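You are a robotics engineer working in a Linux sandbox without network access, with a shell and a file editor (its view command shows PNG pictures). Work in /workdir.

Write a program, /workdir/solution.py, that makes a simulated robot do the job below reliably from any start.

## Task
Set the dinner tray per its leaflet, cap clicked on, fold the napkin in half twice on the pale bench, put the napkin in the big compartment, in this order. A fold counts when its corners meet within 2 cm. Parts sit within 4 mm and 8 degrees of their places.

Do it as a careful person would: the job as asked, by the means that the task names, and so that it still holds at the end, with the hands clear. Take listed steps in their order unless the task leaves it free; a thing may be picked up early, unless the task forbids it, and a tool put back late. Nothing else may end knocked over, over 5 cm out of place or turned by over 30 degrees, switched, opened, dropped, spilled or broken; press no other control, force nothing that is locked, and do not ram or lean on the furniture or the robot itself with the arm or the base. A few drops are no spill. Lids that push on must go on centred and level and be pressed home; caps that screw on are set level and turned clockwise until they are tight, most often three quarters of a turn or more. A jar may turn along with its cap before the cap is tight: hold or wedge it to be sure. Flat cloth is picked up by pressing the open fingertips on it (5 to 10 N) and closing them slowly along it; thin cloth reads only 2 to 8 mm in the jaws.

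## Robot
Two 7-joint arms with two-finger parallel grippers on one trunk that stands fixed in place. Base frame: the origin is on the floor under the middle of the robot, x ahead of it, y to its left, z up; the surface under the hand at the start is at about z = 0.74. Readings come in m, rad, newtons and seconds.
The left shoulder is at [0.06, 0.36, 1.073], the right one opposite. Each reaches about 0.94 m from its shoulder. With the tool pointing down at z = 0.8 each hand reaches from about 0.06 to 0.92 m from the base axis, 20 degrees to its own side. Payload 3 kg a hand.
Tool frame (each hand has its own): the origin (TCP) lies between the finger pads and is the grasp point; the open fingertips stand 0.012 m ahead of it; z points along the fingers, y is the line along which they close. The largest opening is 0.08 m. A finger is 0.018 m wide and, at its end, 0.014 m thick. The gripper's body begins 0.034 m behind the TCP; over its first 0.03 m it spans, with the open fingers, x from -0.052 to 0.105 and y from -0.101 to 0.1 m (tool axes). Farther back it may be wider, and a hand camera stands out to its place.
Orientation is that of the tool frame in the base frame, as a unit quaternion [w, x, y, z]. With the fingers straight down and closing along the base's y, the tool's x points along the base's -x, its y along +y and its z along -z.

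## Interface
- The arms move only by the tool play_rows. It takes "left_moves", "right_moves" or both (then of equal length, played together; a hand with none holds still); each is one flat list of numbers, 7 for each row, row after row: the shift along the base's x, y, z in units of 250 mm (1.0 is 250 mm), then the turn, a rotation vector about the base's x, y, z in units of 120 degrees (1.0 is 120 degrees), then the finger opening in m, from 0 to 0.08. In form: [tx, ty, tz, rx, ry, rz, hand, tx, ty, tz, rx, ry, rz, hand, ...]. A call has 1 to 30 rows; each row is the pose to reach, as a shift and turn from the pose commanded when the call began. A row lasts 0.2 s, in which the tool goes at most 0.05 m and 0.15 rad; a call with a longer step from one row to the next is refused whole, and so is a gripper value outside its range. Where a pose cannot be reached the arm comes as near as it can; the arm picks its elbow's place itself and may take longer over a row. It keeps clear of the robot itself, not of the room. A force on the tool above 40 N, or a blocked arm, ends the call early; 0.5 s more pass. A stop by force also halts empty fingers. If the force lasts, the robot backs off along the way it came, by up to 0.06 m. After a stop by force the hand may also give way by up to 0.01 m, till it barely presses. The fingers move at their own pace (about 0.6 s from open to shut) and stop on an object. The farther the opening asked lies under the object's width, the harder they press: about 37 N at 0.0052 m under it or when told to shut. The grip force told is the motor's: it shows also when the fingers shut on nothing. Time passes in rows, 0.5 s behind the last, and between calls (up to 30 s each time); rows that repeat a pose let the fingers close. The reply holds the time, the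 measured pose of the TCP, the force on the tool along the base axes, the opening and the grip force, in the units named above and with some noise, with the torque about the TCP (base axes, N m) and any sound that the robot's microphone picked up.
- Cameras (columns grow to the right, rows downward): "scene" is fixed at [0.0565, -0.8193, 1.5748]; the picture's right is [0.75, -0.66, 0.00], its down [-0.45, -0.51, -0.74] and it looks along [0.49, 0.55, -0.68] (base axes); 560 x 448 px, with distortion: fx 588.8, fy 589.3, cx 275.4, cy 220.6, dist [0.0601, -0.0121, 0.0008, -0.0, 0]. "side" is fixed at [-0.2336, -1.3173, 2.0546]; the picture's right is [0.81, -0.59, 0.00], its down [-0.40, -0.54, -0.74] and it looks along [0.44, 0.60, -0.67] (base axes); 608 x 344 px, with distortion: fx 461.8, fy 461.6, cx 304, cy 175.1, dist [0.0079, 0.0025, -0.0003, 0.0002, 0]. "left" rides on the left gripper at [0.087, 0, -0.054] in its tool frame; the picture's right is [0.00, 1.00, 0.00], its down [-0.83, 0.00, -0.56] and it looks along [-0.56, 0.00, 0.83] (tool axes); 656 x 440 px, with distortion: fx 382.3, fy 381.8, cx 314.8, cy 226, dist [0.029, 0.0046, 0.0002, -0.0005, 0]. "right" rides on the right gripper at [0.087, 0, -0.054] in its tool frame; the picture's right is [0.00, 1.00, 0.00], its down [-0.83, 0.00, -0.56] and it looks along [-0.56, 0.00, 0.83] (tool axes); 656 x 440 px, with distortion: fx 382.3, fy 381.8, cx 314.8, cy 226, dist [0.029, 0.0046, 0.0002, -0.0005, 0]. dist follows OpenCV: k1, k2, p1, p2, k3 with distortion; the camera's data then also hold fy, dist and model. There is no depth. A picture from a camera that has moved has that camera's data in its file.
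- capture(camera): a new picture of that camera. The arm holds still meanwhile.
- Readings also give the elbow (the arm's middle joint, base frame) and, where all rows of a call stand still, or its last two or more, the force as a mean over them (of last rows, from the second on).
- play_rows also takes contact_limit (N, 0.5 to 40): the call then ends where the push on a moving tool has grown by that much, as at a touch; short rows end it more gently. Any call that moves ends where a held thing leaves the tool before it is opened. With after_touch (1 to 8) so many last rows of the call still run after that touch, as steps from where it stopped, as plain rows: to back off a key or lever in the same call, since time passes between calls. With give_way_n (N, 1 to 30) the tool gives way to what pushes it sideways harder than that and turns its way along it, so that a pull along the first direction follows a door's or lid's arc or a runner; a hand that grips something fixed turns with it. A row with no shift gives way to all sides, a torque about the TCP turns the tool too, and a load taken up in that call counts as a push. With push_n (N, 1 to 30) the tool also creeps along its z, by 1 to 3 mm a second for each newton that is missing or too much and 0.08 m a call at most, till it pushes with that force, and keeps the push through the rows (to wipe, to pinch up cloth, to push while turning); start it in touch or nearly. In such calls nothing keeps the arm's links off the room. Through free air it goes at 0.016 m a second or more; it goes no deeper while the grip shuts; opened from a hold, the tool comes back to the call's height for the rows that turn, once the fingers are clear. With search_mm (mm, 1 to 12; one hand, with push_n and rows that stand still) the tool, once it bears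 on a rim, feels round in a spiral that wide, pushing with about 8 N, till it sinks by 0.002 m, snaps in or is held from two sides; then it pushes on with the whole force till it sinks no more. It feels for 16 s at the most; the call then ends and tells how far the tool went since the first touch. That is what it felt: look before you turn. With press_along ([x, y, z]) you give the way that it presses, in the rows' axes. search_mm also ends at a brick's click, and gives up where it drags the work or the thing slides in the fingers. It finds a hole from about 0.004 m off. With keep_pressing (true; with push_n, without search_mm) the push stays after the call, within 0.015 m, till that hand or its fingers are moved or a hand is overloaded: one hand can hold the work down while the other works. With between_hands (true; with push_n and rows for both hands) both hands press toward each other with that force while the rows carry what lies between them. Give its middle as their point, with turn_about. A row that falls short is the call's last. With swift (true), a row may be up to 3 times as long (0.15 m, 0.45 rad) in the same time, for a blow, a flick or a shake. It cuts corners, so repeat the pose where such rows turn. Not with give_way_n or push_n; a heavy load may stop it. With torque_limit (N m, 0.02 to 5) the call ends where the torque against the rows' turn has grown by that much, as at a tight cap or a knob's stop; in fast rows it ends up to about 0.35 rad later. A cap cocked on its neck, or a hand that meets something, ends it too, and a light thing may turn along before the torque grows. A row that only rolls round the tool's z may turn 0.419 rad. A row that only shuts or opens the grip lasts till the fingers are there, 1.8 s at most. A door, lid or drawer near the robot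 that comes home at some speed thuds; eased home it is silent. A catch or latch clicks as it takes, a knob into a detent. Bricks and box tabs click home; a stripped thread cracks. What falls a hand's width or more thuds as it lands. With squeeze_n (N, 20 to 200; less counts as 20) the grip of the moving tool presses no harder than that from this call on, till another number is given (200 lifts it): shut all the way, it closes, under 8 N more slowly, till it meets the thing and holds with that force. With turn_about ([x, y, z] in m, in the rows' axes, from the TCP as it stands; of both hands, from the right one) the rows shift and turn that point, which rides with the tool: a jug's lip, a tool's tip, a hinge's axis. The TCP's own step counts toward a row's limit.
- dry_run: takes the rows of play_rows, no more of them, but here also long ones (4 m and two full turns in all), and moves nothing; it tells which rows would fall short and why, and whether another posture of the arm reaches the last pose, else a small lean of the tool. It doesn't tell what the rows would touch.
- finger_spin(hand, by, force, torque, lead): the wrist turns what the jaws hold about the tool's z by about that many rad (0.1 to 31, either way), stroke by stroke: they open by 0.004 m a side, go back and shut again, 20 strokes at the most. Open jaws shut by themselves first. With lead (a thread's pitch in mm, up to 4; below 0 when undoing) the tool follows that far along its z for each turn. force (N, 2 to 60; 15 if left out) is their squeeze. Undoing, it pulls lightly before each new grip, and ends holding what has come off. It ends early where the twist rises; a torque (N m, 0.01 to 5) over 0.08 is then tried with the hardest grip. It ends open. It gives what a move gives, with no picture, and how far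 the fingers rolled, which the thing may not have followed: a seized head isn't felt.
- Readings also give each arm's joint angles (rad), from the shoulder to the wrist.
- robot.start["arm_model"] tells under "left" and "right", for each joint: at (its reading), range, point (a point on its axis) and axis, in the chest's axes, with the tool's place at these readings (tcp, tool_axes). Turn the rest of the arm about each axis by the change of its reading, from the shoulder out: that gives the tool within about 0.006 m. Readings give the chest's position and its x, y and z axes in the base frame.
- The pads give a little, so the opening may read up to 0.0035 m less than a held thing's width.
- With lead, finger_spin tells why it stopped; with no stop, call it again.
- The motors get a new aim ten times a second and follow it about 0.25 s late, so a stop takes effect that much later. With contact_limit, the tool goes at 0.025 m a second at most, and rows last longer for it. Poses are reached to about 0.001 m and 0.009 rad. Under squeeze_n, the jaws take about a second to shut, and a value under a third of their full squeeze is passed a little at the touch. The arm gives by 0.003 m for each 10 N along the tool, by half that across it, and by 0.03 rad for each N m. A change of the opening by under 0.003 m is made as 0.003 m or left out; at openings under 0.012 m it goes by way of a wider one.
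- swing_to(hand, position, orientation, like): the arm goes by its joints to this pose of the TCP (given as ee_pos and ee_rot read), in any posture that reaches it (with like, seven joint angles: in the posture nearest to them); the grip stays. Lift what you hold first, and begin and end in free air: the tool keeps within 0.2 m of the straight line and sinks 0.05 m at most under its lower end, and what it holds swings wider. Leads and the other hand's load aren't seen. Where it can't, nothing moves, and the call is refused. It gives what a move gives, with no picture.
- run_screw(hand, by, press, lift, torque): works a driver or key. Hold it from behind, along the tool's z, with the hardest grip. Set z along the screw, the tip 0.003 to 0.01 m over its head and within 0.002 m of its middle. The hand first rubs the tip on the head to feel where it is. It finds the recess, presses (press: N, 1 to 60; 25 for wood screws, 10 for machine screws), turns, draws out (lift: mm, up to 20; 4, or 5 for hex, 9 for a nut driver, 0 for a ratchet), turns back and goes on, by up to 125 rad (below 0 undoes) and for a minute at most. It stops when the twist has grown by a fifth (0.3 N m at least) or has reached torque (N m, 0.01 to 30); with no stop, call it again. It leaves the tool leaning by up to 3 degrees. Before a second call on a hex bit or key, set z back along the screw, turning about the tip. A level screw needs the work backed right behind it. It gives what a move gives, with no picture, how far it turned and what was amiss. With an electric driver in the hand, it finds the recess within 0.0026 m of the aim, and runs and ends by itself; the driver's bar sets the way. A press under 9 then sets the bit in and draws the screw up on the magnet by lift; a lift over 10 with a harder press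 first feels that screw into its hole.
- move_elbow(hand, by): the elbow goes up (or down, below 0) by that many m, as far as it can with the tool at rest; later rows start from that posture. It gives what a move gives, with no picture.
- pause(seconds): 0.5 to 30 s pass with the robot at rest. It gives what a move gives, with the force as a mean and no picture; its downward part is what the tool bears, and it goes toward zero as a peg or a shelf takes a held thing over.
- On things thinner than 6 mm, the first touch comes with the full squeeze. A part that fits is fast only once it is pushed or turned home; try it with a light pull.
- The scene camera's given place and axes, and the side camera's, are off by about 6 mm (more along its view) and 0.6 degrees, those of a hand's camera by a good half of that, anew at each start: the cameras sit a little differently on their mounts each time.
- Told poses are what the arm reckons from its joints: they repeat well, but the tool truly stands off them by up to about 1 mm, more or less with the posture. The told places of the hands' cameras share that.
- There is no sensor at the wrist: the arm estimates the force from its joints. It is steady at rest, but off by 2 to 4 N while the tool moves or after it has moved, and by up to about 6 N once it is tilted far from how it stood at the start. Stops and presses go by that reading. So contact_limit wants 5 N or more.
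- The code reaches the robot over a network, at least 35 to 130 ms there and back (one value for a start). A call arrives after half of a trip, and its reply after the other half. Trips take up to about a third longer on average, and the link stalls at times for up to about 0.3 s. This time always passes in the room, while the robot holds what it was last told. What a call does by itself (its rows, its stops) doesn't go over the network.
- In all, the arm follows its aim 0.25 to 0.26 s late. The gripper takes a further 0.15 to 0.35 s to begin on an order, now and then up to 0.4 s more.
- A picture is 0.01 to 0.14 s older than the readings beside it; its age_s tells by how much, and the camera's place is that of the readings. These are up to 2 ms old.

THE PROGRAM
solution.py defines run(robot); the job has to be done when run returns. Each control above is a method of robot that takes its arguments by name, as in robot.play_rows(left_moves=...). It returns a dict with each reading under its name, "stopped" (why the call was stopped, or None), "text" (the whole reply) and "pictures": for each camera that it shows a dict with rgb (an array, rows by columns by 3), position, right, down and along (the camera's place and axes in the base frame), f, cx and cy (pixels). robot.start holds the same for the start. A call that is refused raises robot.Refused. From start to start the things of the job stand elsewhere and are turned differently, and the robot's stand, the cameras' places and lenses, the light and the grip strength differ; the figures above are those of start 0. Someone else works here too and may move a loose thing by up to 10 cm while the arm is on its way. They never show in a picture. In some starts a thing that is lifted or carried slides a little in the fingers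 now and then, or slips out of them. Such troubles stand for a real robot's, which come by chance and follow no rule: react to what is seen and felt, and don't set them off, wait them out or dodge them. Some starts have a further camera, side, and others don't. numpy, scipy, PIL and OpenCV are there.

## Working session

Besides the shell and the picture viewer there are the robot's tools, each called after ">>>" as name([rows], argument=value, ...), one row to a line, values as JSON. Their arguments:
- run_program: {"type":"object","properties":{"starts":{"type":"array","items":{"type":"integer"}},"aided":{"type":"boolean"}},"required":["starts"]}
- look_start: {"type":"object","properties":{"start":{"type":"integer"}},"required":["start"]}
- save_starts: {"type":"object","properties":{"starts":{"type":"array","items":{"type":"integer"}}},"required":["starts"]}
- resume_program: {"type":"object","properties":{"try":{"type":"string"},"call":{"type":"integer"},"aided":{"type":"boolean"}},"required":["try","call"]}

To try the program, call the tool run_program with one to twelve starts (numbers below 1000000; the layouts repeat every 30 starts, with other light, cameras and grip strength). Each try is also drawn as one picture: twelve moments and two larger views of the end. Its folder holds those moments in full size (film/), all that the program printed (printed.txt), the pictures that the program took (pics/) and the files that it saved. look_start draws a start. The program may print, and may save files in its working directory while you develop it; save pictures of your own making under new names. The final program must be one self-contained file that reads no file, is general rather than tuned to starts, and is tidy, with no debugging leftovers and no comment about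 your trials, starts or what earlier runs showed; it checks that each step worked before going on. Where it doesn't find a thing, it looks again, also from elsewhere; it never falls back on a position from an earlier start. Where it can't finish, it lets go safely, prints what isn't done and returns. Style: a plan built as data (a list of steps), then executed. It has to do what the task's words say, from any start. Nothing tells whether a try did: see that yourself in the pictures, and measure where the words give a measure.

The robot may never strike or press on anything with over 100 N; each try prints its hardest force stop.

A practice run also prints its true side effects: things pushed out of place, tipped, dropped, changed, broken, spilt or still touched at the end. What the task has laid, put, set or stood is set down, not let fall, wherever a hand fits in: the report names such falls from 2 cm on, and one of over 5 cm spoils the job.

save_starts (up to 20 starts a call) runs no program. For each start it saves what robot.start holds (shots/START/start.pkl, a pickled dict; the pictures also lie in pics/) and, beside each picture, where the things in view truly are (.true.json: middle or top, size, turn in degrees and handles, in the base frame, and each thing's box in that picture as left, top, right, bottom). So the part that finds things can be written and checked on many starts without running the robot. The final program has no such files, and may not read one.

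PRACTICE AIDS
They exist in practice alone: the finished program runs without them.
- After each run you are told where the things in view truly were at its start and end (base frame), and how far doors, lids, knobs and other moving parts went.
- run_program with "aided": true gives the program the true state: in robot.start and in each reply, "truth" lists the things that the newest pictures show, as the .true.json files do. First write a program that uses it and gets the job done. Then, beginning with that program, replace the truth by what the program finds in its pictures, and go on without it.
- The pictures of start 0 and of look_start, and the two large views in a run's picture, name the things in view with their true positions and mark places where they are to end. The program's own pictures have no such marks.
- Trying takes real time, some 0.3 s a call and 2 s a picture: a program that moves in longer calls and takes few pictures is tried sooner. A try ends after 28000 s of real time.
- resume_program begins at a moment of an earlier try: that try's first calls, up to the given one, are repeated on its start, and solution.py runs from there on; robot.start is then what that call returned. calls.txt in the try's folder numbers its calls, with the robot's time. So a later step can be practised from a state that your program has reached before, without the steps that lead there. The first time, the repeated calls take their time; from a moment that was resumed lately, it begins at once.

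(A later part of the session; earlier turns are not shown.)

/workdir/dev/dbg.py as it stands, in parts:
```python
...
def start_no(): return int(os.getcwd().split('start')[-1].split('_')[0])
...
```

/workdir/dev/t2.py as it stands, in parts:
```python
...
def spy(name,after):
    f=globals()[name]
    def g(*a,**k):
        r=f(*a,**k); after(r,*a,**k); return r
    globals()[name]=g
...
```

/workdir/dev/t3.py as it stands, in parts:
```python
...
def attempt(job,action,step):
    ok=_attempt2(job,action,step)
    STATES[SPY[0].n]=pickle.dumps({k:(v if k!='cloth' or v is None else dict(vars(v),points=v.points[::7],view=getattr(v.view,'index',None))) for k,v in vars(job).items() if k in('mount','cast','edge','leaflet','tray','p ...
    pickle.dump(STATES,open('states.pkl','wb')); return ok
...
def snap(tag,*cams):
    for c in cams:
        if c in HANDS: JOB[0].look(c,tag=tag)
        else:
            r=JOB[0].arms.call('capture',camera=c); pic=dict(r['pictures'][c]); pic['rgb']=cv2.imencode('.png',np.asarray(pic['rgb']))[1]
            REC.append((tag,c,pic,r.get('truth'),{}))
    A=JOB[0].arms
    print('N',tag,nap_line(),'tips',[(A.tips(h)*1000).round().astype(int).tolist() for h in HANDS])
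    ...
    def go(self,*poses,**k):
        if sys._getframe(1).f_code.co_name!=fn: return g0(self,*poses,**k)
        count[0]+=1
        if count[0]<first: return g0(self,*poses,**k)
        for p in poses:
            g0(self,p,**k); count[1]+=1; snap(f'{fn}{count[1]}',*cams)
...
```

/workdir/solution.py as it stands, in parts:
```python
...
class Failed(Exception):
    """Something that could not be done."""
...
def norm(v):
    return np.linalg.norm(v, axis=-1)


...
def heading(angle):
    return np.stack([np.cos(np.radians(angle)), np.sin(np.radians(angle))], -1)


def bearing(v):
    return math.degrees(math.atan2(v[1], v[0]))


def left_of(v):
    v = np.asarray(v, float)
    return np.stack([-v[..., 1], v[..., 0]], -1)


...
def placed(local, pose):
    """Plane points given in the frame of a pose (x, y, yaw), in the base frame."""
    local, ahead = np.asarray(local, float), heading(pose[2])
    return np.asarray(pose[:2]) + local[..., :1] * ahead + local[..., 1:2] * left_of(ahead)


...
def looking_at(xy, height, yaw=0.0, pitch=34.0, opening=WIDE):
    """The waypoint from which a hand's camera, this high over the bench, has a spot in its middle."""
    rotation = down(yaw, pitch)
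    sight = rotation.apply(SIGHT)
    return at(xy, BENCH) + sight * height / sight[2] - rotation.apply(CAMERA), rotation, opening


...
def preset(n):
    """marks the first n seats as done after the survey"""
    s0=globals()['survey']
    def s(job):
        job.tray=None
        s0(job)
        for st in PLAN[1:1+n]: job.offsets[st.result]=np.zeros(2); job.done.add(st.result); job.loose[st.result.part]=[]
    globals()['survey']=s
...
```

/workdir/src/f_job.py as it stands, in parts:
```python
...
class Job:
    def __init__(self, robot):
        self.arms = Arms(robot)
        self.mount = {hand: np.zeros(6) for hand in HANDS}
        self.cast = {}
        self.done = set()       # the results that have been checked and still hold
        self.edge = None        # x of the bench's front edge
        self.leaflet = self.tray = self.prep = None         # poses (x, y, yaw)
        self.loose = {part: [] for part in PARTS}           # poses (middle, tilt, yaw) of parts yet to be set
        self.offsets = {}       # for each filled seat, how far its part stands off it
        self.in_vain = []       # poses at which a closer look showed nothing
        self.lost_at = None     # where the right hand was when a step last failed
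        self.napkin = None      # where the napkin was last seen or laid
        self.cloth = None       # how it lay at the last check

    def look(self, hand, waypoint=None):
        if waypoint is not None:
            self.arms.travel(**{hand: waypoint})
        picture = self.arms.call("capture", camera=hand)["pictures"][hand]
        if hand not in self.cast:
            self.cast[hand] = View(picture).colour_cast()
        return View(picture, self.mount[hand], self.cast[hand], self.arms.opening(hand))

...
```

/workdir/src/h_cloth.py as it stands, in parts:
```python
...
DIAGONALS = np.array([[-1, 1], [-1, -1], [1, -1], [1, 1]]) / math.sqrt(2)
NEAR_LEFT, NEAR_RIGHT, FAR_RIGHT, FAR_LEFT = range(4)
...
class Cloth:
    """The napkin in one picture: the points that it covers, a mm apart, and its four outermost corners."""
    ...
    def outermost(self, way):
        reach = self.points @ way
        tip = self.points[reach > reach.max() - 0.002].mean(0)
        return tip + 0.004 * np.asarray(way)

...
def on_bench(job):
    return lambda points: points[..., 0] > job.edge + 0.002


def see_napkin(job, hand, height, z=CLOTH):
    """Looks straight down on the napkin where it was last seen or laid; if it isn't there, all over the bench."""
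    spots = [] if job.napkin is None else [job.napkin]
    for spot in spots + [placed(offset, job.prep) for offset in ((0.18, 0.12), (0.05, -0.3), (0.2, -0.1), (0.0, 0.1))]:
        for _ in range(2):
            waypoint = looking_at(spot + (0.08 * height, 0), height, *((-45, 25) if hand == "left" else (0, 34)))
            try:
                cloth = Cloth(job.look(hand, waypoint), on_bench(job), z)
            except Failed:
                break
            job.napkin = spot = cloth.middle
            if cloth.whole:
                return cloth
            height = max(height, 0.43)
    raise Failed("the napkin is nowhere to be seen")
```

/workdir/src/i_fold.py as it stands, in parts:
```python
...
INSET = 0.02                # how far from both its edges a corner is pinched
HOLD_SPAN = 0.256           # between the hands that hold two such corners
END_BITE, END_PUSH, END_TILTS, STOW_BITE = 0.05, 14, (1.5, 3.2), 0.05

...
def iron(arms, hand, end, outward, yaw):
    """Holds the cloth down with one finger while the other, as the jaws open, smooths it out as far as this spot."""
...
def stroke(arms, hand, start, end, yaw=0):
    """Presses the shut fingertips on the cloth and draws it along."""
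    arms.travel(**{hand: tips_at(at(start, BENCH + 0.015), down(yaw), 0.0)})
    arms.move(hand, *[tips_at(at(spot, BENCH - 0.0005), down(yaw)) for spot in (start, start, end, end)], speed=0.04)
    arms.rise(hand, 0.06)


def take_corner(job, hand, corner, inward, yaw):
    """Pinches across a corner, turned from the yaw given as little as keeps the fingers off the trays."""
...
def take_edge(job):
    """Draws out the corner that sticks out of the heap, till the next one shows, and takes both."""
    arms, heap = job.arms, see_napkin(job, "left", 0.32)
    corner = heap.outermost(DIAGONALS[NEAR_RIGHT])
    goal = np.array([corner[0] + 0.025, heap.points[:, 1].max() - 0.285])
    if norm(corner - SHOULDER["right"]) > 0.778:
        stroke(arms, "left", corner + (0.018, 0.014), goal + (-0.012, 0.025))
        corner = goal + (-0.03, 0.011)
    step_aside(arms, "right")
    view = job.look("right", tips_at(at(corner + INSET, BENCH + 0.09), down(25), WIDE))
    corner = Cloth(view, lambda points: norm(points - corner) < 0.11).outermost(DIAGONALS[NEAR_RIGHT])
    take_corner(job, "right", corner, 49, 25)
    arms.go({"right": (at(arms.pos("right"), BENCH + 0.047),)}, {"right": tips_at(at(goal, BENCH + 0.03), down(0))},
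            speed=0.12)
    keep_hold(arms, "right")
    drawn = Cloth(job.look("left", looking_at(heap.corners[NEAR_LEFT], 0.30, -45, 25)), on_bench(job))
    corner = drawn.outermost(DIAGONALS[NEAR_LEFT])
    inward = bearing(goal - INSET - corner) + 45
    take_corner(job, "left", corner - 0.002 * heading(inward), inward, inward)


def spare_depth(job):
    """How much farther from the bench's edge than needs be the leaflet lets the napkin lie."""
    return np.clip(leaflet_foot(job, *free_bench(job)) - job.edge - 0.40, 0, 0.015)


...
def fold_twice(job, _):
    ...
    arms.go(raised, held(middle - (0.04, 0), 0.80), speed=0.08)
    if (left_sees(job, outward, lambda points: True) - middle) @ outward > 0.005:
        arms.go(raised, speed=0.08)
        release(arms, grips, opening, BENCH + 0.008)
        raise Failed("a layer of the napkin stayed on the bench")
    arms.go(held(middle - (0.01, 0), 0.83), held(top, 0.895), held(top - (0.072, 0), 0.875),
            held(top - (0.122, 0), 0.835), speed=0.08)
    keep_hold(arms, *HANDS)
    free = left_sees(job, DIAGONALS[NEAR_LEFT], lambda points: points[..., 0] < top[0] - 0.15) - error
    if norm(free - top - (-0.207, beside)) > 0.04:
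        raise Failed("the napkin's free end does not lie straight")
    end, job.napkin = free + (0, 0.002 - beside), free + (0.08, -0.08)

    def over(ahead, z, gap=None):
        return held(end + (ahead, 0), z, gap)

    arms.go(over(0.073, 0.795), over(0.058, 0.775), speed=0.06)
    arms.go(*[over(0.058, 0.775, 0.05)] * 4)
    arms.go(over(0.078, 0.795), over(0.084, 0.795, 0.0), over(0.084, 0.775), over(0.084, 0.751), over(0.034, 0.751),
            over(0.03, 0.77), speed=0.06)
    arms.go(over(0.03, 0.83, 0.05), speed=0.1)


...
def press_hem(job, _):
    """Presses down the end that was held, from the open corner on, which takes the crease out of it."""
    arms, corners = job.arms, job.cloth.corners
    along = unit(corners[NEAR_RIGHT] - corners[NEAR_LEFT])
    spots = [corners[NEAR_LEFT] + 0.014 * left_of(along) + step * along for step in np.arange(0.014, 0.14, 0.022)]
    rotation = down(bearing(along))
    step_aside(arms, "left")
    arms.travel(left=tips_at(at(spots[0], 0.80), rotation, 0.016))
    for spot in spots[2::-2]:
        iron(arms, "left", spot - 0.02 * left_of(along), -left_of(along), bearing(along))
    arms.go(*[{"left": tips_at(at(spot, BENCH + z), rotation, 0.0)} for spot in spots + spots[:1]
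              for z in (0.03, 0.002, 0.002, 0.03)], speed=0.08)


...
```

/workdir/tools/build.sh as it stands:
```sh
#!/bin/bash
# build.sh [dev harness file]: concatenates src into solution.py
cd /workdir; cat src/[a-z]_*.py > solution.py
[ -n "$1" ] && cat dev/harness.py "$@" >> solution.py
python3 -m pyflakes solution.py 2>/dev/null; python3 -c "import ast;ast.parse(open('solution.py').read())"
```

```bash
cd /workdir; python3 - <<'E'
import re
p='src/i_fold.py'; s=open(p).read()
s=s.replace('END_BITE, END_PUSH, END_TILTS, STOW_BITE = 0.05, 14, (1.5, 3.2), 0.05','END_BITE, END_PUSH, END_TILTS, STOW_BITE, WIPE = 0.046, 14, (1.5, 3.2), 0.047, True')
old=s[s.index('    drawn = Cloth(job.look("left", looking_at(heap'):s.index('def spare_depth')]
new='''    above = looking_at(heap.corners[NEAR_LEFT], 0.30, -45, 25)
    corner = Cloth(job.look("left", above), on_bench(job)).outermost(DIAGONALS[NEAR_LEFT])
    inward = bearing(goal - INSET - corner) + 45
    stroke(arms, "left", *placed(((0.032, -0.015), (0.057, -0.015)), (*corner, inward + 45)))     # uncurls the corner
    corner = Cloth(job.look("left", above), on_bench(job)).outermost(DIAGONALS[NEAR_LEFT])
    inward = bearing(goal - INSET - corner) + 45
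    take_corner(job, "left", corner - 0.002 * heading(inward), inward, inward)


'''
s=s.replace(old,new)
s=s.replace('points[..., 0] < top[0] - 0.15) - error','points[..., 0] < top[0] - 0.13) - error')
s=s.replace('''    if norm(free - top - (-0.207, beside)) > 0.04:
        raise Failed("the napkin's free end does not lie straight")
    end, job.napkin = free + (0, 0.002 - beside), free + (0.08, -0.08)
''','''    if norm(free - top - (-0.195, beside)) > 0.045:
        raise Failed("the napkin's free end does not lie straight")
    job.deep_bite = free[0] - top[0] > -0.1915      # more of the strip than meant went between the jaws
    end, job.napkin = free + (0.021 * job.deep_bite, -0.003 - beside), free + (0.08, -0.08)
''')
s=s.replace('''    arms.go(over(0.078, 0.795), over(0.084, 0.795, 0.0), over(0.084, 0.775), over(0.084, 0.751), over(0.034, 0.751),
            over(0.03, 0.77), speed=0.06)
    arms.go(over(0.03, 0.83, 0.05), speed=0.1)
''','''    if WIPE and not job.deep_bite:
        arms.go(over(0.078, 0.795), over(0.084, 0.795, 0.0), over(0.084, 0.775), over(0.084, 0.751), over(0.034, 0.751),
                over(0.03, 0.77), speed=0.06)
    else:
        arms.go(over(0.02, 0.775), speed=0.06)
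    arms.go(over(0.03, 0.83, 0.05), speed=0.1)
''')
s=s.replace('''    for spot in spots[2::-2]:
        iron(arms, "left", spot - 0.02 * left_of(along), -left_of(along), bearing(along))
''','''    for inside in (0.034, -0.012) if job.deep_bite else (-0.012,):
        for spot in spots[4::-2]:
            iron(arms, "left", spot + inside * left_of(along), -left_of(along), bearing(along))
''')
open(p,'w').write(s)
p='src/h_cloth.py'; s=open(p).read()
s=s.replace('0.08 * height','0.125 * height')
open(p,'w').write(s)
p='src/f_job.py'; s=open(p).read()
s=s.replace("        self.cloth = None       # how it lay at the last check\n","        self.cloth = None       # how it lay at the last check\n        self.deep_bite = False\n")
open(p,'w').write(s)
p='dev/t3.py'; s=open(p).read()
s=s.replace("'napkin','cloth')","'napkin','cloth','deep_bite')")
open(p,'w').write(s)
E
cat > dev/x.py <<'E'
preset(7)
END_BITE,WIPE=[(0.046,True),(0.046,False),(0.046,False),(0.054,False)][start_no()%4]
spy('survey',lambda r,job: print('V',END_BITE,WIPE))
spy('iron',lambda r,*a: snap('iron','left'))
E
tools/build.sh dev/t2.py dev/t3.py dev/x.py; python3 -c "import ast;ast.parse(open('solution.py').read())"
```

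```text
(no output)
```

>>> run_program(starts=[32,33,34,35,36,37,38,39,41,44,47,50], aided=true)

```text
start 32: the program ran to its end; ended at 130 s after 65 calls; force stops 0; side effects: none; picture: runs/108_start32/film.png
truly, at the start (base frame, m): tea cup middle [0.449, 0.182, 0.78], turned -95.0 degrees; dipping dish middle [0.442, 0.1, 0.757], turned -95.0 degrees; vinegar flask middle [0.435, 0.024, 0.779], turned -95.0 degrees; tea cup lid middle [0.523, 0.135, 0.758], turned -95.0 degrees; walnut chopstick middle [0.353, 0.11, 0.759], turned -95.0 degrees; walnut chopstick middle [0.387, 0.107, 0.759], turned -95.0 degrees; flask cap middle [0.515, 0.045, 0.754], turned -95.0 degrees; napkin middle [0.672, 0.265, 0.757], its own corners [[0.613, 0.327, 0.741], [0.594, 0.187, 0.741], [0.751, 0.199, 0.741], [0.734, 0.344, 0.741]], 25% lying open; pale bench top [0.696, -0.25, 0.74], turned -90.0 degrees; big compartment top [0.576, -0.525, 0.745], turned -90.0 degrees; dinner tray leaflet middle [0.768, -0.142, 0.873], turned -82.0 degrees; grey prep tray middle [0.445, 0.102, 0.748], turned -95.0 degrees; dinner tray middle [0.521, -0.525, 0.748], turned -90.0 degrees; bamboo peg middle [0.509, 0.525, 0.791], turned -90.0 degrees; bamboo peg middle [0.465, 0.525, 0.791], turned -90.0 degrees; bamboo peg middle [0.553, 0.525, 0.791], turned -90.0 degrees
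truly, at the end (base frame, m): tea cup middle [0.449, 0.182, 0.78], turned -95.0 degrees; dipping dish middle [0.442, 0.1, 0.757], turned -95.0 degrees; vinegar flask middle [0.435, 0.024, 0.779], turned -95.0 degrees; tea cup lid middle [0.523, 0.135, 0.758], turned -95.0 degrees; walnut chopstick middle [0.353, 0.11, 0.759], turned -95.0 degrees; walnut chopstick middle [0.387, 0.107, 0.759], turned -95.0 degrees; flask cap middle [0.515, 0.045, 0.754], turned -95.0 degrees; napkin middle [0.488, -0.21, 0.743], its own corners [[0.334, -0.053, 0.746], [0.333, -0.336, 0.769], [0.617, -0.238, 0.741], [0.641, -0.059, 0.742]], 81% lying open; pale bench top [0.696, -0.25, 0.74], turned -90.0 degrees; big compartment top [0.576, -0.525, 0.745], turned -90.0 degrees; bamboo peg middle [0.465, 0.525, 0.791], turned -90.0 degrees; bamboo peg middle [0.509, 0.525, 0.791], turned -90.0 degrees; dinner tray leaflet middle [0.768, -0.142, 0.873], turned -82.0 degrees; bamboo peg middle [0.465, 0.57, 0.791], turned -90.0 degrees; bamboo peg middle [0.553, 0.525, 0.791], turned -90.0 degrees; bamboo peg middle [0.509, 0.57, 0.791], turned -90.0 degrees

start 33: the program ran to its end; ended at 284 s after 127 calls; force stops 0; side effects: none; picture: runs/108_start33/film.png
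truly, at the start (base frame, m): tea cup middle [0.434, 0.193, 0.78], turned -90.0 degrees; dipping dish middle [0.434, 0.111, 0.757], turned -90.0 degrees; vinegar flask middle [0.433, 0.035, 0.779], turned -90.0 degrees; tea cup lid middle [0.512, 0.152, 0.758], turned -90.0 degrees; walnut chopstick middle [0.345, 0.113, 0.759], turned -90.0 degrees; walnut chopstick middle [0.379, 0.113, 0.759], turned -90.0 degrees; flask cap middle [0.511, 0.062, 0.754], turned -90.0 degrees; napkin middle [0.672, 0.265, 0.757], its own corners [[0.613, 0.327, 0.741], [0.594, 0.187, 0.741], [0.751, 0.199, 0.741], [0.734, 0.344, 0.741]], 25% lying open; pale bench top [0.696, -0.25, 0.74], turned -90.0 degrees; big compartment top [0.576, -0.525, 0.745], turned -90.0 degrees; dinner tray leaflet middle [0.826, -0.26, 0.873], turned -95.0 degrees; bamboo peg middle [0.553, 0.525, 0.791], turned -90.0 degrees; bamboo peg middle [0.597, 0.525, 0.791], turned -90.0 degrees; bamboo peg middle [0.509, 0.525, 0.791], turned -90.0 degrees; bamboo peg middle [0.465, 0.525, 0.791], turned -90.0 degrees; grey prep tray middle [0.437, 0.113, 0.748], turned -90.0 degrees
truly, at the end (base frame, m): tea cup middle [0.434, 0.193, 0.78], turned -90.0 degrees; dipping dish middle [0.434, 0.111, 0.757], turned -90.0 degrees; vinegar flask middle [0.433, 0.035, 0.779], turned -90.0 degrees; tea cup lid middle [0.512, 0.152, 0.758], turned -90.0 degrees; walnut chopstick middle [0.345, 0.113, 0.759], turned -90.0 degrees; walnut chopstick middle [0.379, 0.113, 0.759], turned -90.0 degrees; flask cap middle [0.511, 0.062, 0.754], turned -90.0 degrees; napkin middle [0.59, -0.534, 0.751], its own corners [[0.533, -0.431, 0.752], [0.536, -0.439, 0.747], [0.537, -0.452, 0.756], [0.531, -0.45, 0.757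]], 26% lying open; pale bench top [0.696, -0.25, 0.74], turned -90.0 degrees; big compartment top [0.576, -0.525, 0.745], turned -90.0 degrees; dinner tray middle [0.521, -0.525, 0.748], turned -90.0 degrees; bamboo peg middle [0.465, 0.525, 0.791], turned -90.0 degrees; bamboo peg middle [0.509, 0.525, 0.791], turned -90.0 degrees; bamboo peg middle [0.465, 0.57, 0.791], turned -90.0 degrees; bamboo peg middle [0.553, 0.525, 0.791], turned -90.0 degrees; bamboo peg middle [0.509, 0.57, 0.791], turned -90.0 degrees

start 34: the program ran to its end; ended at 292 s after 127 calls; force stops 0; side effects: none; picture: runs/108_start34/film.png
truly, at the start (base frame, m): tea cup middle [0.45, 0.17, 0.78], turned -92.0 degrees; dipping dish middle [0.447, 0.088, 0.757], turned -92.0 degrees; vinegar flask middle [0.444, 0.012, 0.779], turned -92.0 degrees; tea cup lid middle [0.526, 0.127, 0.758], turned -92.0 degrees; walnut chopstick middle [0.358, 0.093, 0.759], turned -92.0 degrees; walnut chopstick middle [0.392, 0.092, 0.759], turned -92.0 degrees; flask cap middle [0.523, 0.037, 0.754], turned -92.0 degrees; napkin middle [0.672, 0.265, 0.757], its own corners [[0.613, 0.327, 0.741], [0.594, 0.187, 0.741], [0.751, 0.199, 0.741], [0.734, 0.344, 0.741]], 25% lying open; pale bench top [0.696, -0.25, 0.74], turned -90.0 degrees; big compartment top [0.576, -0.525, 0.745], turned -90.0 degrees; grey prep tray middle [0.45, 0.09, 0.748], turned -92.0 degrees; bamboo peg middle [0.465, 0.525, 0.791], turned -90.0 degrees; bamboo peg middle [0.509, 0.525, 0.791], turned -90.0 degrees; bamboo peg middle [0.553, 0.525, 0.791], turned -90.0 degrees; dinner tray leaflet middle [0.847, -0.306, 0.873], turned -97.0 degrees; bamboo peg middle [0.597, 0.525, 0.791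], turned -90.0 degrees
truly, at the end (base frame, m): tea cup middle [0.45, 0.17, 0.78], turned -92.0 degrees; dipping dish middle [0.447, 0.088, 0.757], turned -92.0 degrees; vinegar flask middle [0.444, 0.012, 0.779], turned -92.0 degrees; tea cup lid middle [0.526, 0.127, 0.758], turned -92.0 degrees; walnut chopstick middle [0.358, 0.093, 0.759], turned -92.0 degrees; walnut chopstick middle [0.392, 0.092, 0.759], turned -92.0 degrees; flask cap middle [0.523, 0.037, 0.754], turned -92.0 degrees; napkin middle [0.58, -0.529, 0.75], its own corners [[0.513, -0.444, 0.747], [0.517, -0.447, 0.746], [0.515, -0.447, 0.754], [0.512, -0.444, 0.754]], 25% lying open; pale bench top [0.696, -0.25, 0.74], turned -90.0 degrees; big compartment top [0.576, -0.525, 0.745], turned -90.0 degrees; dinner tray middle [0.521, -0.525, 0.748], turned -90.0 degrees; bamboo peg middle [0.465, 0.525, 0.791], turned -90.0 degrees; bamboo peg middle [0.509, 0.525, 0.791], turned -90.0 degrees; bamboo peg middle [0.465, 0.57, 0.791], turned -90.0 degrees; dinner tray leaflet middle [0.847, -0.306, 0.873], turned -97.0 degrees; bamboo peg middle [0.553, 0.525, 0.791], turned -90.0 degrees

start 35: the program ran to its end; ended at 328 s after 142 calls; force stops 0; side effects: none; picture: runs/108_start35/film.png
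truly, at the start (base frame, m): tea cup middle [0.445, 0.169, 0.78], turned -91.0 degrees; dipping dish middle [0.443, 0.087, 0.757], turned -91.0 degrees; vinegar flask middle [0.442, 0.011, 0.779], turned -91.0 degrees; tea cup lid middle [0.522, 0.128, 0.758], turned -91.0 degrees; walnut chopstick middle [0.355, 0.09, 0.759], turned -91.0 degrees; walnut chopstick middle [0.389, 0.09, 0.759], turned -91.0 degrees; flask cap middle [0.521, 0.038, 0.754], turned -91.0 degrees; napkin middle [0.672, 0.265, 0.757], its own corners [[0.613, 0.327, 0.741], [0.594, 0.187, 0.741], [0.751, 0.199, 0.741], [0.734, 0.344, 0.741]], 25% lying open; pale bench top [0.696, -0.25, 0.74], turned -90.0 degrees; big compartment top [0.576, -0.525, 0.745], turned -90.0 degrees; dinner tray leaflet middle [0.857, -0.282, 0.873], turned -105.0 degrees; grey prep tray middle [0.447, 0.089, 0.748], turned -91.0 degrees; bamboo peg middle [0.465, 0.525, 0.791], turned -90.0 degrees; bamboo peg middle [0.509, 0.525, 0.791], turned -90.0 degrees; bamboo peg middle [0.553, 0.525, 0.791], turned -90.0 degrees; bamboo peg middle [0.597, 0.525, 0.791], turned -90.0 degrees
truly, at the end (base frame, m): tea cup middle [0.445, 0.169, 0.78], turned -91.0 degrees; dipping dish middle [0.443, 0.087, 0.757], turned -91.0 degrees; vinegar flask middle [0.442, 0.011, 0.779], turned -92.0 degrees; tea cup lid middle [0.522, 0.128, 0.758], turned -91.0 degrees; walnut chopstick middle [0.355, 0.09, 0.759], turned -91.0 degrees; walnut chopstick middle [0.389, 0.09, 0.759], turned -91.0 degrees; flask cap middle [0.521, 0.038, 0.754], turned -91.0 degrees; napkin middle [0.583, -0.529, 0.75], its own corners [[0.508, -0.438, 0.746], [0.511, -0.446, 0.746], [0.622, -0.462, 0.757], [0.608, -0.467, 0.754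]], 22% lying open; pale bench top [0.696, -0.25, 0.74], turned -90.0 degrees; big compartment top [0.576, -0.525, 0.745], turned -90.0 degrees; dinner tray middle [0.521, -0.525, 0.748], turned -90.0 degrees; bamboo peg middle [0.509, 0.525, 0.791], turned -90.0 degrees; bamboo peg middle [0.553, 0.525, 0.791], turned -90.0 degrees; bamboo peg middle [0.553, 0.57, 0.791], turned -90.0 degrees; bamboo peg middle [0.597, 0.525, 0.791], turned -90.0 degrees; dinner tray leaflet middle [0.857, -0.282, 0.873], turned -105.0 degrees

start 36: the program ran to its end; ended at 309 s after 130 calls; force stops 1, the hardest at 40 N; side effects: none; picture: runs/108_start36/film.png
truly, at the start (base frame, m): tea cup middle [0.442, 0.18, 0.78], turned -86.0 degrees; dipping dish middle [0.449, 0.098, 0.757], turned -86.0 degrees; vinegar flask middle [0.455, 0.022, 0.779], turned -86.0 degrees; tea cup lid middle [0.523, 0.146, 0.758], turned -86.0 degrees; walnut chopstick middle [0.36, 0.093, 0.759], turned -86.0 degrees; walnut chopstick middle [0.394, 0.096, 0.759], turned -86.0 degrees; flask cap middle [0.53, 0.056, 0.754], turned -86.0 degrees; napkin middle [0.672, 0.264, 0.757], its own corners [[0.613, 0.327, 0.741], [0.594, 0.187, 0.741], [0.751, 0.198, 0.741], [0.734, 0.344, 0.741]], 25% lying open; pale bench top [0.696, -0.25, 0.74], turned -90.0 degrees; big compartment top [0.576, -0.525, 0.745], turned -90.0 degrees; grey prep tray middle [0.452, 0.1, 0.748], turned -86.0 degrees; dinner tray leaflet middle [0.823, -0.161, 0.873], turned -88.0 degrees; dinner tray middle [0.521, -0.525, 0.748], turned -90.0 degrees; bamboo peg middle [0.509, 0.525, 0.791], turned -90.0 degrees; bamboo peg middle [0.465, 0.525, 0.791], turned -90.0 degrees;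 bamboo peg middle [0.553, 0.525, 0.791], turned -90.0 degrees
truly, at the end (base frame, m): tea cup middle [0.442, 0.18, 0.78], turned -86.0 degrees; dipping dish middle [0.449, 0.098, 0.757], turned -86.0 degrees; vinegar flask middle [0.455, 0.022, 0.779], turned -86.0 degrees; tea cup lid middle [0.523, 0.146, 0.758], turned -86.0 degrees; walnut chopstick middle [0.36, 0.093, 0.759], turned -86.0 degrees; walnut chopstick middle [0.394, 0.096, 0.759], turned -86.0 degrees; flask cap middle [0.53, 0.056, 0.754], turned -86.0 degrees; napkin middle [0.501, -0.095, 0.748], its own corners [[0.456, -0.053, 0.741], [0.471, -0.064, 0.74], [0.474, 0.011, 0.798], [0.466, 0.007, 0.803]], 33% lying open; pale bench top [0.696, -0.25, 0.74], turned -90.0 degrees; big compartment top [0.576, -0.525, 0.745], turned -90.0 degrees; bamboo peg middle [0.465, 0.525, 0.791], turned -90.0 degrees; bamboo peg middle [0.509, 0.525, 0.791], turned -90.0 degrees; bamboo peg middle [0.465, 0.57, 0.791], turned -90.0 degrees; bamboo peg middle [0.553, 0.525, 0.791], turned -90.0 degrees; bamboo peg middle [0.509, 0.57, 0.791], turned -90.0 degrees; bamboo peg middle [0.553, 0.57, 0.791], turned -90.0 degrees

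start 37: the program ran to its end; ended at 293 s after 127 calls; force stops 0; side effects: none; picture: runs/108_start37/film.png
truly, at the start (base frame, m): tea cup middle [0.453, 0.169, 0.78], turned -91.0 degrees; dipping dish middle [0.451, 0.087, 0.757], turned -91.0 degrees; vinegar flask middle [0.449, 0.011, 0.779], turned -91.0 degrees; tea cup lid middle [0.53, 0.127, 0.758], turned -91.0 degrees; walnut chopstick middle [0.362, 0.091, 0.759], turned -91.0 degrees; walnut chopstick middle [0.396, 0.09, 0.759], turned -91.0 degrees; flask cap middle [0.528, 0.037, 0.754], turned -91.0 degrees; napkin middle [0.672, 0.265, 0.757], its own corners [[0.613, 0.327, 0.741], [0.594, 0.187, 0.741], [0.751, 0.199, 0.741], [0.734, 0.344, 0.741]], 25% lying open; pale bench top [0.696, -0.25, 0.74], turned -90.0 degrees; big compartment top [0.576, -0.525, 0.745], turned -90.0 degrees; grey prep tray middle [0.454, 0.089, 0.748], turned -91.0 degrees; dinner tray leaflet middle [0.846, -0.253, 0.873], turned -84.0 degrees; bamboo peg middle [0.553, 0.525, 0.791], turned -90.0 degrees; bamboo peg middle [0.509, 0.525, 0.791], turned -90.0 degrees; bamboo peg middle [0.597, 0.525, 0.791], turned -90.0 degrees; bamboo peg middle [0.465, 0.525, 0.791], turned -90.0 degrees
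truly, at the end (base frame, m): tea cup middle [0.453, 0.169, 0.78], turned -91.0 degrees; dipping dish middle [0.451, 0.087, 0.757], turned -91.0 degrees; vinegar flask middle [0.449, 0.011, 0.779], turned -91.0 degrees; tea cup lid middle [0.53, 0.127, 0.758], turned -91.0 degrees; walnut chopstick middle [0.362, 0.091, 0.759], turned -91.0 degrees; walnut chopstick middle [0.396, 0.09, 0.759], turned -91.0 degrees; flask cap middle [0.528, 0.037, 0.754], turned -91.0 degrees; napkin middle [0.579, -0.536, 0.749], its own corners [[0.504, -0.45, 0.746], [0.509, -0.455, 0.746], [0.521, -0.454, 0.757], [0.511, -0.455, 0.758]], 26% lying open; pale bench top [0.696, -0.25, 0.74], turned -90.0 degrees; big compartment top [0.576, -0.525, 0.745], turned -90.0 degrees; dinner tray middle [0.521, -0.525, 0.748], turned -90.0 degrees; bamboo peg middle [0.465, 0.525, 0.791], turned -90.0 degrees; bamboo peg middle [0.509, 0.525, 0.791], turned -90.0 degrees; bamboo peg middle [0.465, 0.57, 0.791], turned -90.0 degrees; bamboo peg middle [0.553, 0.525, 0.791], turned -90.0 degrees; bamboo peg middle [0.509, 0.57, 0.791], turned -90.0 degrees

start 38: the program ran to its end; ended at 291 s after 125 calls; force stops 0; side effects: none; picture: runs/108_start38/film.png
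truly, at the start (base frame, m): tea cup middle [0.448, 0.187, 0.78], turned -91.0 degrees; dipping dish middle [0.447, 0.105, 0.757], turned -91.0 degrees; vinegar flask middle [0.447, 0.029, 0.779], turned -91.0 degrees; tea cup lid middle [0.526, 0.146, 0.758], turned -91.0 degrees; walnut chopstick middle [0.358, 0.108, 0.759], turned -91.0 degrees; walnut chopstick middle [0.392, 0.108, 0.759], turned -91.0 degrees; flask cap middle [0.525, 0.056, 0.754], turned -91.0 degrees; napkin middle [0.672, 0.265, 0.757], its own corners [[0.613, 0.327, 0.741], [0.594, 0.187, 0.741], [0.751, 0.199, 0.741], [0.734, 0.344, 0.741]], 25% lying open; pale bench top [0.696, -0.25, 0.74], turned -90.0 degrees; big compartment top [0.576, -0.525, 0.745], turned -90.0 degrees; grey prep tray middle [0.45, 0.107, 0.748], turned -91.0 degrees; dinner tray leaflet middle [0.857, -0.216, 0.873], turned -100.0 degrees; bamboo peg middle [0.597, 0.525, 0.791], turned -90.0 degrees; bamboo peg middle [0.553, 0.525, 0.791], turned -90.0 degrees; bamboo peg middle [0.509, 0.525, 0.791], turned -90.0 degrees; chopstick cup middle [0.686, 0.548, 0.79], turned -90.0 degrees
truly, at the end (base frame, m): tea cup middle [0.448, 0.187, 0.78], turned -91.0 degrees; dipping dish middle [0.447, 0.105, 0.757], turned -91.0 degrees; vinegar flask middle [0.447, 0.029, 0.779], turned -91.0 degrees; tea cup lid middle [0.526, 0.146, 0.758], turned -91.0 degrees; walnut chopstick middle [0.358, 0.108, 0.759], turned -91.0 degrees; walnut chopstick middle [0.392, 0.108, 0.759], turned -91.0 degrees; flask cap middle [0.525, 0.056, 0.754], turned -91.0 degrees; napkin middle [0.573, -0.534, 0.751], its own corners [[0.501, -0.456, 0.748], [0.507, -0.464, 0.747], [0.492, -0.464, 0.757], [0.484, -0.467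, 0.746]], 27% lying open; pale bench top [0.696, -0.25, 0.74], turned -90.0 degrees; big compartment top [0.576, -0.525, 0.745], turned -90.0 degrees; dinner tray middle [0.521, -0.525, 0.748], turned -90.0 degrees; bamboo peg middle [0.465, 0.525, 0.791], turned -90.0 degrees; bamboo peg middle [0.509, 0.525, 0.791], turned -90.0 degrees; bamboo peg middle [0.465, 0.57, 0.791], turned -90.0 degrees; bamboo peg middle [0.553, 0.525, 0.791], turned -90.0 degrees; bamboo peg middle [0.509, 0.57, 0.791], turned -90.0 degrees

start 39: the program ran to its end; ended at 356 s after 164 calls; force stops 0; side effects: none; picture: runs/108_start39/film.png
truly, at the start (base frame, m): tea cup middle [0.429, 0.186, 0.78], turned -89.0 degrees; dipping dish middle [0.43, 0.104, 0.757], turned -89.0 degrees; vinegar flask middle [0.431, 0.028, 0.779], turned -89.0 degrees; tea cup lid middle [0.507, 0.147, 0.758], turned -89.0 degrees; walnut chopstick middle [0.341, 0.105, 0.759], turned -89.0 degrees; walnut chopstick middle [0.375, 0.105, 0.759], turned -89.0 degrees; flask cap middle [0.508, 0.057, 0.754], turned -89.0 degrees; napkin middle [0.672, 0.265, 0.757], its own corners [[0.613, 0.327, 0.741], [0.594, 0.187, 0.741], [0.751, 0.199, 0.741], [0.734, 0.344, 0.741]], 25% lying open; pale bench top [0.696, -0.25, 0.74], turned -90.0 degrees; big compartment top [0.576, -0.525, 0.745], turned -90.0 degrees; grey prep tray middle [0.433, 0.106, 0.748], turned -89.0 degrees; bamboo peg middle [0.553, 0.525, 0.791], turned -90.0 degrees; bamboo peg middle [0.597, 0.525, 0.791], turned -90.0 degrees; bamboo peg middle [0.509, 0.525, 0.791], turned -90.0 degrees; bamboo peg middle [0.465, 0.525, 0.791], turned -90.0 degrees; dinner tray leaflet middle [0.87,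 -0.243, 0.873], turned -84.0 degrees
truly, at the end (base frame, m): tea cup middle [0.429, 0.186, 0.78], turned -89.0 degrees; dipping dish middle [0.43, 0.104, 0.757], turned -89.0 degrees; vinegar flask middle [0.431, 0.028, 0.779], turned -89.0 degrees; tea cup lid middle [0.507, 0.147, 0.758], turned -89.0 degrees; walnut chopstick middle [0.341, 0.105, 0.759], turned -89.0 degrees; walnut chopstick middle [0.375, 0.105, 0.759], turned -89.0 degrees; flask cap middle [0.508, 0.057, 0.754], turned -89.0 degrees; napkin middle [0.583, -0.536, 0.751], its own corners [[0.509, -0.457, 0.749], [0.514, -0.464, 0.747], [0.615, -0.471, 0.751], [0.568, -0.454, 0.753]], 21% lying open; pale bench top [0.696, -0.25, 0.74], turned -90.0 degrees; big compartment top [0.576, -0.525, 0.745], turned -90.0 degrees; dinner tray middle [0.521, -0.525, 0.748], turned -90.0 degrees; bamboo peg middle [0.465, 0.525, 0.791], turned -90.0 degrees; bamboo peg middle [0.509, 0.525, 0.791], turned -90.0 degrees; bamboo peg middle [0.465, 0.57, 0.791], turned -90.0 degrees; bamboo peg middle [0.553, 0.525, 0.791], turned -90.0 degrees; bamboo peg middle [0.509, 0.57, 0.791], turned -90.0 degrees

start 41: the program ran to its end; ended at 323 s after 138 calls; force stops 0; side effects: none; picture: runs/108_start41/film.png
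truly, at the start (base frame, m): tea cup middle [0.459, 0.198, 0.78], turned -90.0 degrees; dipping dish middle [0.46, 0.116, 0.757], turned -90.0 degrees; vinegar flask middle [0.46, 0.04, 0.779], turned -90.0 degrees; tea cup lid middle [0.537, 0.158, 0.758], turned -90.0 degrees; walnut chopstick middle [0.371, 0.117, 0.759], turned -90.0 degrees; walnut chopstick middle [0.405, 0.117, 0.759], turned -90.0 degrees; flask cap middle [0.538, 0.068, 0.754], turned -90.0 degrees; napkin middle [0.672, 0.264, 0.757], its own corners [[0.613, 0.327, 0.741], [0.594, 0.187, 0.741], [0.751, 0.198, 0.741], [0.734, 0.344, 0.741]], 25% lying open; pale bench top [0.696, -0.25, 0.74], turned -90.0 degrees; big compartment top [0.576, -0.525, 0.745], turned -90.0 degrees; bamboo peg middle [0.597, 0.525, 0.791], turned -90.0 degrees; bamboo peg middle [0.553, 0.525, 0.791], turned -90.0 degrees; bamboo peg middle [0.509, 0.525, 0.791], turned -90.0 degrees; bamboo peg middle [0.465, 0.525, 0.791], turned -90.0 degrees; bamboo peg middle [0.597, 0.57, 0.791], turned -90.0 degrees; bamboo peg middle [0.553, 0.57, 0.791], turned -90.0 degrees
truly, at the end (base frame, m): tea cup middle [0.459, 0.198, 0.78], turned -90.0 degrees; dipping dish middle [0.46, 0.116, 0.757], turned -90.0 degrees; vinegar flask middle [0.46, 0.04, 0.779], turned -90.0 degrees; tea cup lid middle [0.537, 0.158, 0.758], turned -90.0 degrees; walnut chopstick middle [0.371, 0.117, 0.759], turned -90.0 degrees; walnut chopstick middle [0.405, 0.117, 0.759], turned -90.0 degrees; flask cap middle [0.538, 0.068, 0.754], turned -90.0 degrees; napkin middle [0.577, -0.526, 0.752], its own corners [[0.535, -0.434, 0.749], [0.51, -0.439, 0.746], [0.512, -0.452, 0.754], [0.509, -0.451, 0.754]], 26% lying open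; pale bench top [0.696, -0.25, 0.74], turned -90.0 degrees; big compartment top [0.576, -0.525, 0.745], turned -90.0 degrees; dinner tray middle [0.521, -0.525, 0.748], turned -90.0 degrees; bamboo peg middle [0.465, 0.525, 0.791], turned -90.0 degrees; bamboo peg middle [0.509, 0.525, 0.791], turned -90.0 degrees; bamboo peg middle [0.465, 0.57, 0.791], turned -90.0 degrees; bamboo peg middle [0.553, 0.525, 0.791], turned -90.0 degrees; bamboo peg middle [0.509, 0.57, 0.791], turned -90.0 degrees

start 44: the program ran to its end; ended at 290 s after 127 calls; force stops 0; side effects: none; picture: runs/108_start44/film.png
truly, at the start (base frame, m): tea cup middle [0.455, 0.172, 0.78], turned -91.0 degrees; dipping dish middle [0.453, 0.09, 0.757], turned -91.0 degrees; vinegar flask middle [0.451, 0.014, 0.779], turned -91.0 degrees; tea cup lid middle [0.532, 0.13, 0.758], turned -91.0 degrees; walnut chopstick middle [0.364, 0.095, 0.759], turned -91.0 degrees; walnut chopstick middle [0.398, 0.094, 0.759], turned -91.0 degrees; flask cap middle [0.53, 0.041, 0.754], turned -91.0 degrees; napkin middle [0.672, 0.264, 0.757], its own corners [[0.613, 0.327, 0.741], [0.594, 0.187, 0.741], [0.751, 0.198, 0.741], [0.734, 0.344, 0.741]], 25% lying open; pale bench top [0.696, -0.25, 0.74], turned -90.0 degrees; big compartment top [0.576, -0.525, 0.745], turned -90.0 degrees; bamboo peg middle [0.509, 0.525, 0.791], turned -90.0 degrees; bamboo peg middle [0.553, 0.525, 0.791], turned -90.0 degrees; bamboo peg middle [0.465, 0.525, 0.791], turned -90.0 degrees; grey prep tray middle [0.456, 0.092, 0.748], turned -91.0 degrees; bamboo peg middle [0.597, 0.525, 0.791], turned -90.0 degrees; dinner tray leaflet middle [0.82, -0.354, 0.873], turned -93.0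 degrees
truly, at the end (base frame, m): tea cup middle [0.455, 0.172, 0.78], turned -91.0 degrees; dipping dish middle [0.453, 0.09, 0.757], turned -91.0 degrees; vinegar flask middle [0.451, 0.014, 0.779], turned -91.0 degrees; tea cup lid middle [0.532, 0.13, 0.758], turned -91.0 degrees; walnut chopstick middle [0.364, 0.095, 0.759], turned -91.0 degrees; walnut chopstick middle [0.398, 0.094, 0.759], turned -91.0 degrees; flask cap middle [0.53, 0.041, 0.754], turned -91.0 degrees; napkin middle [0.578, -0.524, 0.749], its own corners [[0.517, -0.433, 0.747], [0.52, -0.44, 0.746], [0.525, -0.431, 0.752], [0.52, -0.428, 0.753]], 27% lying open; pale bench top [0.696, -0.25, 0.74], turned -90.0 degrees; big compartment top [0.576, -0.525, 0.745], turned -90.0 degrees; dinner tray middle [0.521, -0.525, 0.748], turned -90.0 degrees; dinner tray leaflet middle [0.82, -0.354, 0.873], turned -93.0 degrees; bamboo peg middle [0.465, 0.525, 0.791], turned -90.0 degrees; bamboo peg middle [0.509, 0.525, 0.791], turned -90.0 degrees; bamboo peg middle [0.465, 0.57, 0.791], turned -90.0 degrees; bamboo peg middle [0.553, 0.525, 0.791], turned -90.0 degrees

start 47: the program ran to its end; ended at 294 s after 125 calls; force stops 0; side effects: none; picture: runs/108_start47/film.png
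truly, at the start (base frame, m): tea cup middle [0.431, 0.166, 0.78], turned -90.0 degrees; dipping dish middle [0.432, 0.084, 0.757], turned -90.0 degrees; vinegar flask middle [0.432, 0.008, 0.779], turned -90.0 degrees; tea cup lid middle [0.509, 0.127, 0.758], turned -90.0 degrees; walnut chopstick middle [0.343, 0.086, 0.759], turned -90.0 degrees; walnut chopstick middle [0.377, 0.086, 0.759], turned -90.0 degrees; flask cap middle [0.51, 0.037, 0.754], turned -90.0 degrees; napkin middle [0.672, 0.264, 0.757], its own corners [[0.613, 0.327, 0.741], [0.594, 0.187, 0.741], [0.751, 0.198, 0.741], [0.734, 0.344, 0.741]], 25% lying open; pale bench top [0.696, -0.25, 0.74], turned -90.0 degrees; big compartment top [0.576, -0.525, 0.745], turned -90.0 degrees; grey prep tray middle [0.435, 0.086, 0.748], turned -90.0 degrees; dinner tray leaflet middle [0.77, -0.17, 0.873], turned -93.0 degrees; bamboo peg middle [0.553, 0.525, 0.791], turned -90.0 degrees; bamboo peg middle [0.509, 0.525, 0.791], turned -90.0 degrees; bamboo peg middle [0.597, 0.525, 0.791], turned -90.0 degrees; bamboo peg middle [0.465, 0.525, 0.791], turned -90.0 degrees
truly, at the end (base frame, m): tea cup middle [0.431, 0.168, 0.78], turned -90.0 degrees; dipping dish middle [0.431, 0.086, 0.757], turned -90.0 degrees; vinegar flask middle [0.431, 0.01, 0.779], turned -90.0 degrees; tea cup lid middle [0.509, 0.128, 0.758], turned -90.0 degrees; walnut chopstick middle [0.342, 0.087, 0.759], turned -90.0 degrees; walnut chopstick middle [0.376, 0.088, 0.759], turned -90.0 degrees; flask cap middle [0.509, 0.038, 0.754], turned -90.0 degrees; napkin middle [0.578, -0.529, 0.75], its own corners [[0.525, -0.44, 0.75], [0.532, -0.449, 0.746], [0.496, -0.455, 0.757], [0.492, -0.447, 0.754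]], 28% lying open; pale bench top [0.696, -0.25, 0.74], turned -90.0 degrees; big compartment top [0.576, -0.525, 0.745], turned -90.0 degrees; dinner tray middle [0.521, -0.525, 0.748], turned -90.0 degrees; bamboo peg middle [0.465, 0.525, 0.791], turned -90.0 degrees; bamboo peg middle [0.509, 0.525, 0.791], turned -90.0 degrees; bamboo peg middle [0.465, 0.57, 0.791], turned -90.0 degrees; bamboo peg middle [0.553, 0.525, 0.791], turned -90.0 degrees; bamboo peg middle [0.509, 0.57, 0.791], turned -90.0 degrees

start 50: the program ran to its end; ended at 296 s after 135 calls; force stops 1, the hardest at 40 N; side effects: none; picture: runs/108_start50/film.png
truly, at the start (base frame, m): tea cup middle [0.495, 0.222, 0.78], turned -86.0 degrees; dipping dish middle [0.5, 0.14, 0.757], turned -86.0 degrees; vinegar flask middle [0.505, 0.064, 0.779], turned -86.0 degrees; tea cup lid middle [0.576, 0.187, 0.758], turned -86.0 degrees; walnut chopstick middle [0.411, 0.137, 0.759], turned -86.0 degrees; walnut chopstick middle [0.445, 0.139, 0.759], turned -86.0 degrees; flask cap middle [0.581, 0.097, 0.754], turned -86.0 degrees; napkin middle [0.722, 0.315, 0.757], its own corners [[0.663, 0.377, 0.741], [0.644, 0.237, 0.741], [0.801, 0.249, 0.741], [0.784, 0.394, 0.741]], 25% lying open; pale bench top [0.746, -0.2, 0.74], turned -90.0 degrees; big compartment top [0.626, -0.475, 0.745], turned -90.0 degrees; grey prep tray middle [0.503, 0.142, 0.748], turned -86.0 degrees; dinner tray leaflet middle [0.927, -0.195, 0.873], turned -108.0 degrees; bamboo peg middle [0.515, 0.575, 0.791], turned -90.0 degrees; bamboo peg middle [0.559, 0.575, 0.791], turned -90.0 degrees; bamboo peg middle [0.603, 0.575, 0.791], turned -90.0 degrees; bamboo peg middle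 [0.647, 0.575, 0.791], turned -90.0 degrees
truly, at the end (base frame, m): tea cup middle [0.495, 0.222, 0.78], turned -86.0 degrees; dipping dish middle [0.5, 0.14, 0.757], turned -86.0 degrees; vinegar flask middle [0.505, 0.064, 0.779], turned -86.0 degrees; tea cup lid middle [0.576, 0.187, 0.758], turned -86.0 degrees; walnut chopstick middle [0.411, 0.137, 0.759], turned -86.0 degrees; walnut chopstick middle [0.445, 0.139, 0.759], turned -86.0 degrees; flask cap middle [0.581, 0.097, 0.754], turned -86.0 degrees; napkin middle [0.543, -0.071, 0.748], its own corners [[0.511, -0.03, 0.741], [0.52, -0.036, 0.74], [0.513, 0.044, 0.757], [0.516, 0.048, 0.758]], 33% lying open; pale bench top [0.746, -0.2, 0.74], turned -90.0 degrees; big compartment top [0.626, -0.475, 0.745], turned -90.0 degrees; bamboo peg middle [0.515, 0.575, 0.791], turned -90.0 degrees; bamboo peg middle [0.559, 0.575, 0.791], turned -90.0 degrees; bamboo peg middle [0.515, 0.62, 0.791], turned -90.0 degrees; bamboo peg middle [0.603, 0.575, 0.791], turned -90.0 degrees; bamboo peg middle [0.559, 0.62, 0.791], turned -90.0 degrees; bamboo peg middle [0.603, 0.62, 0.791], turned -90.0 degrees
```

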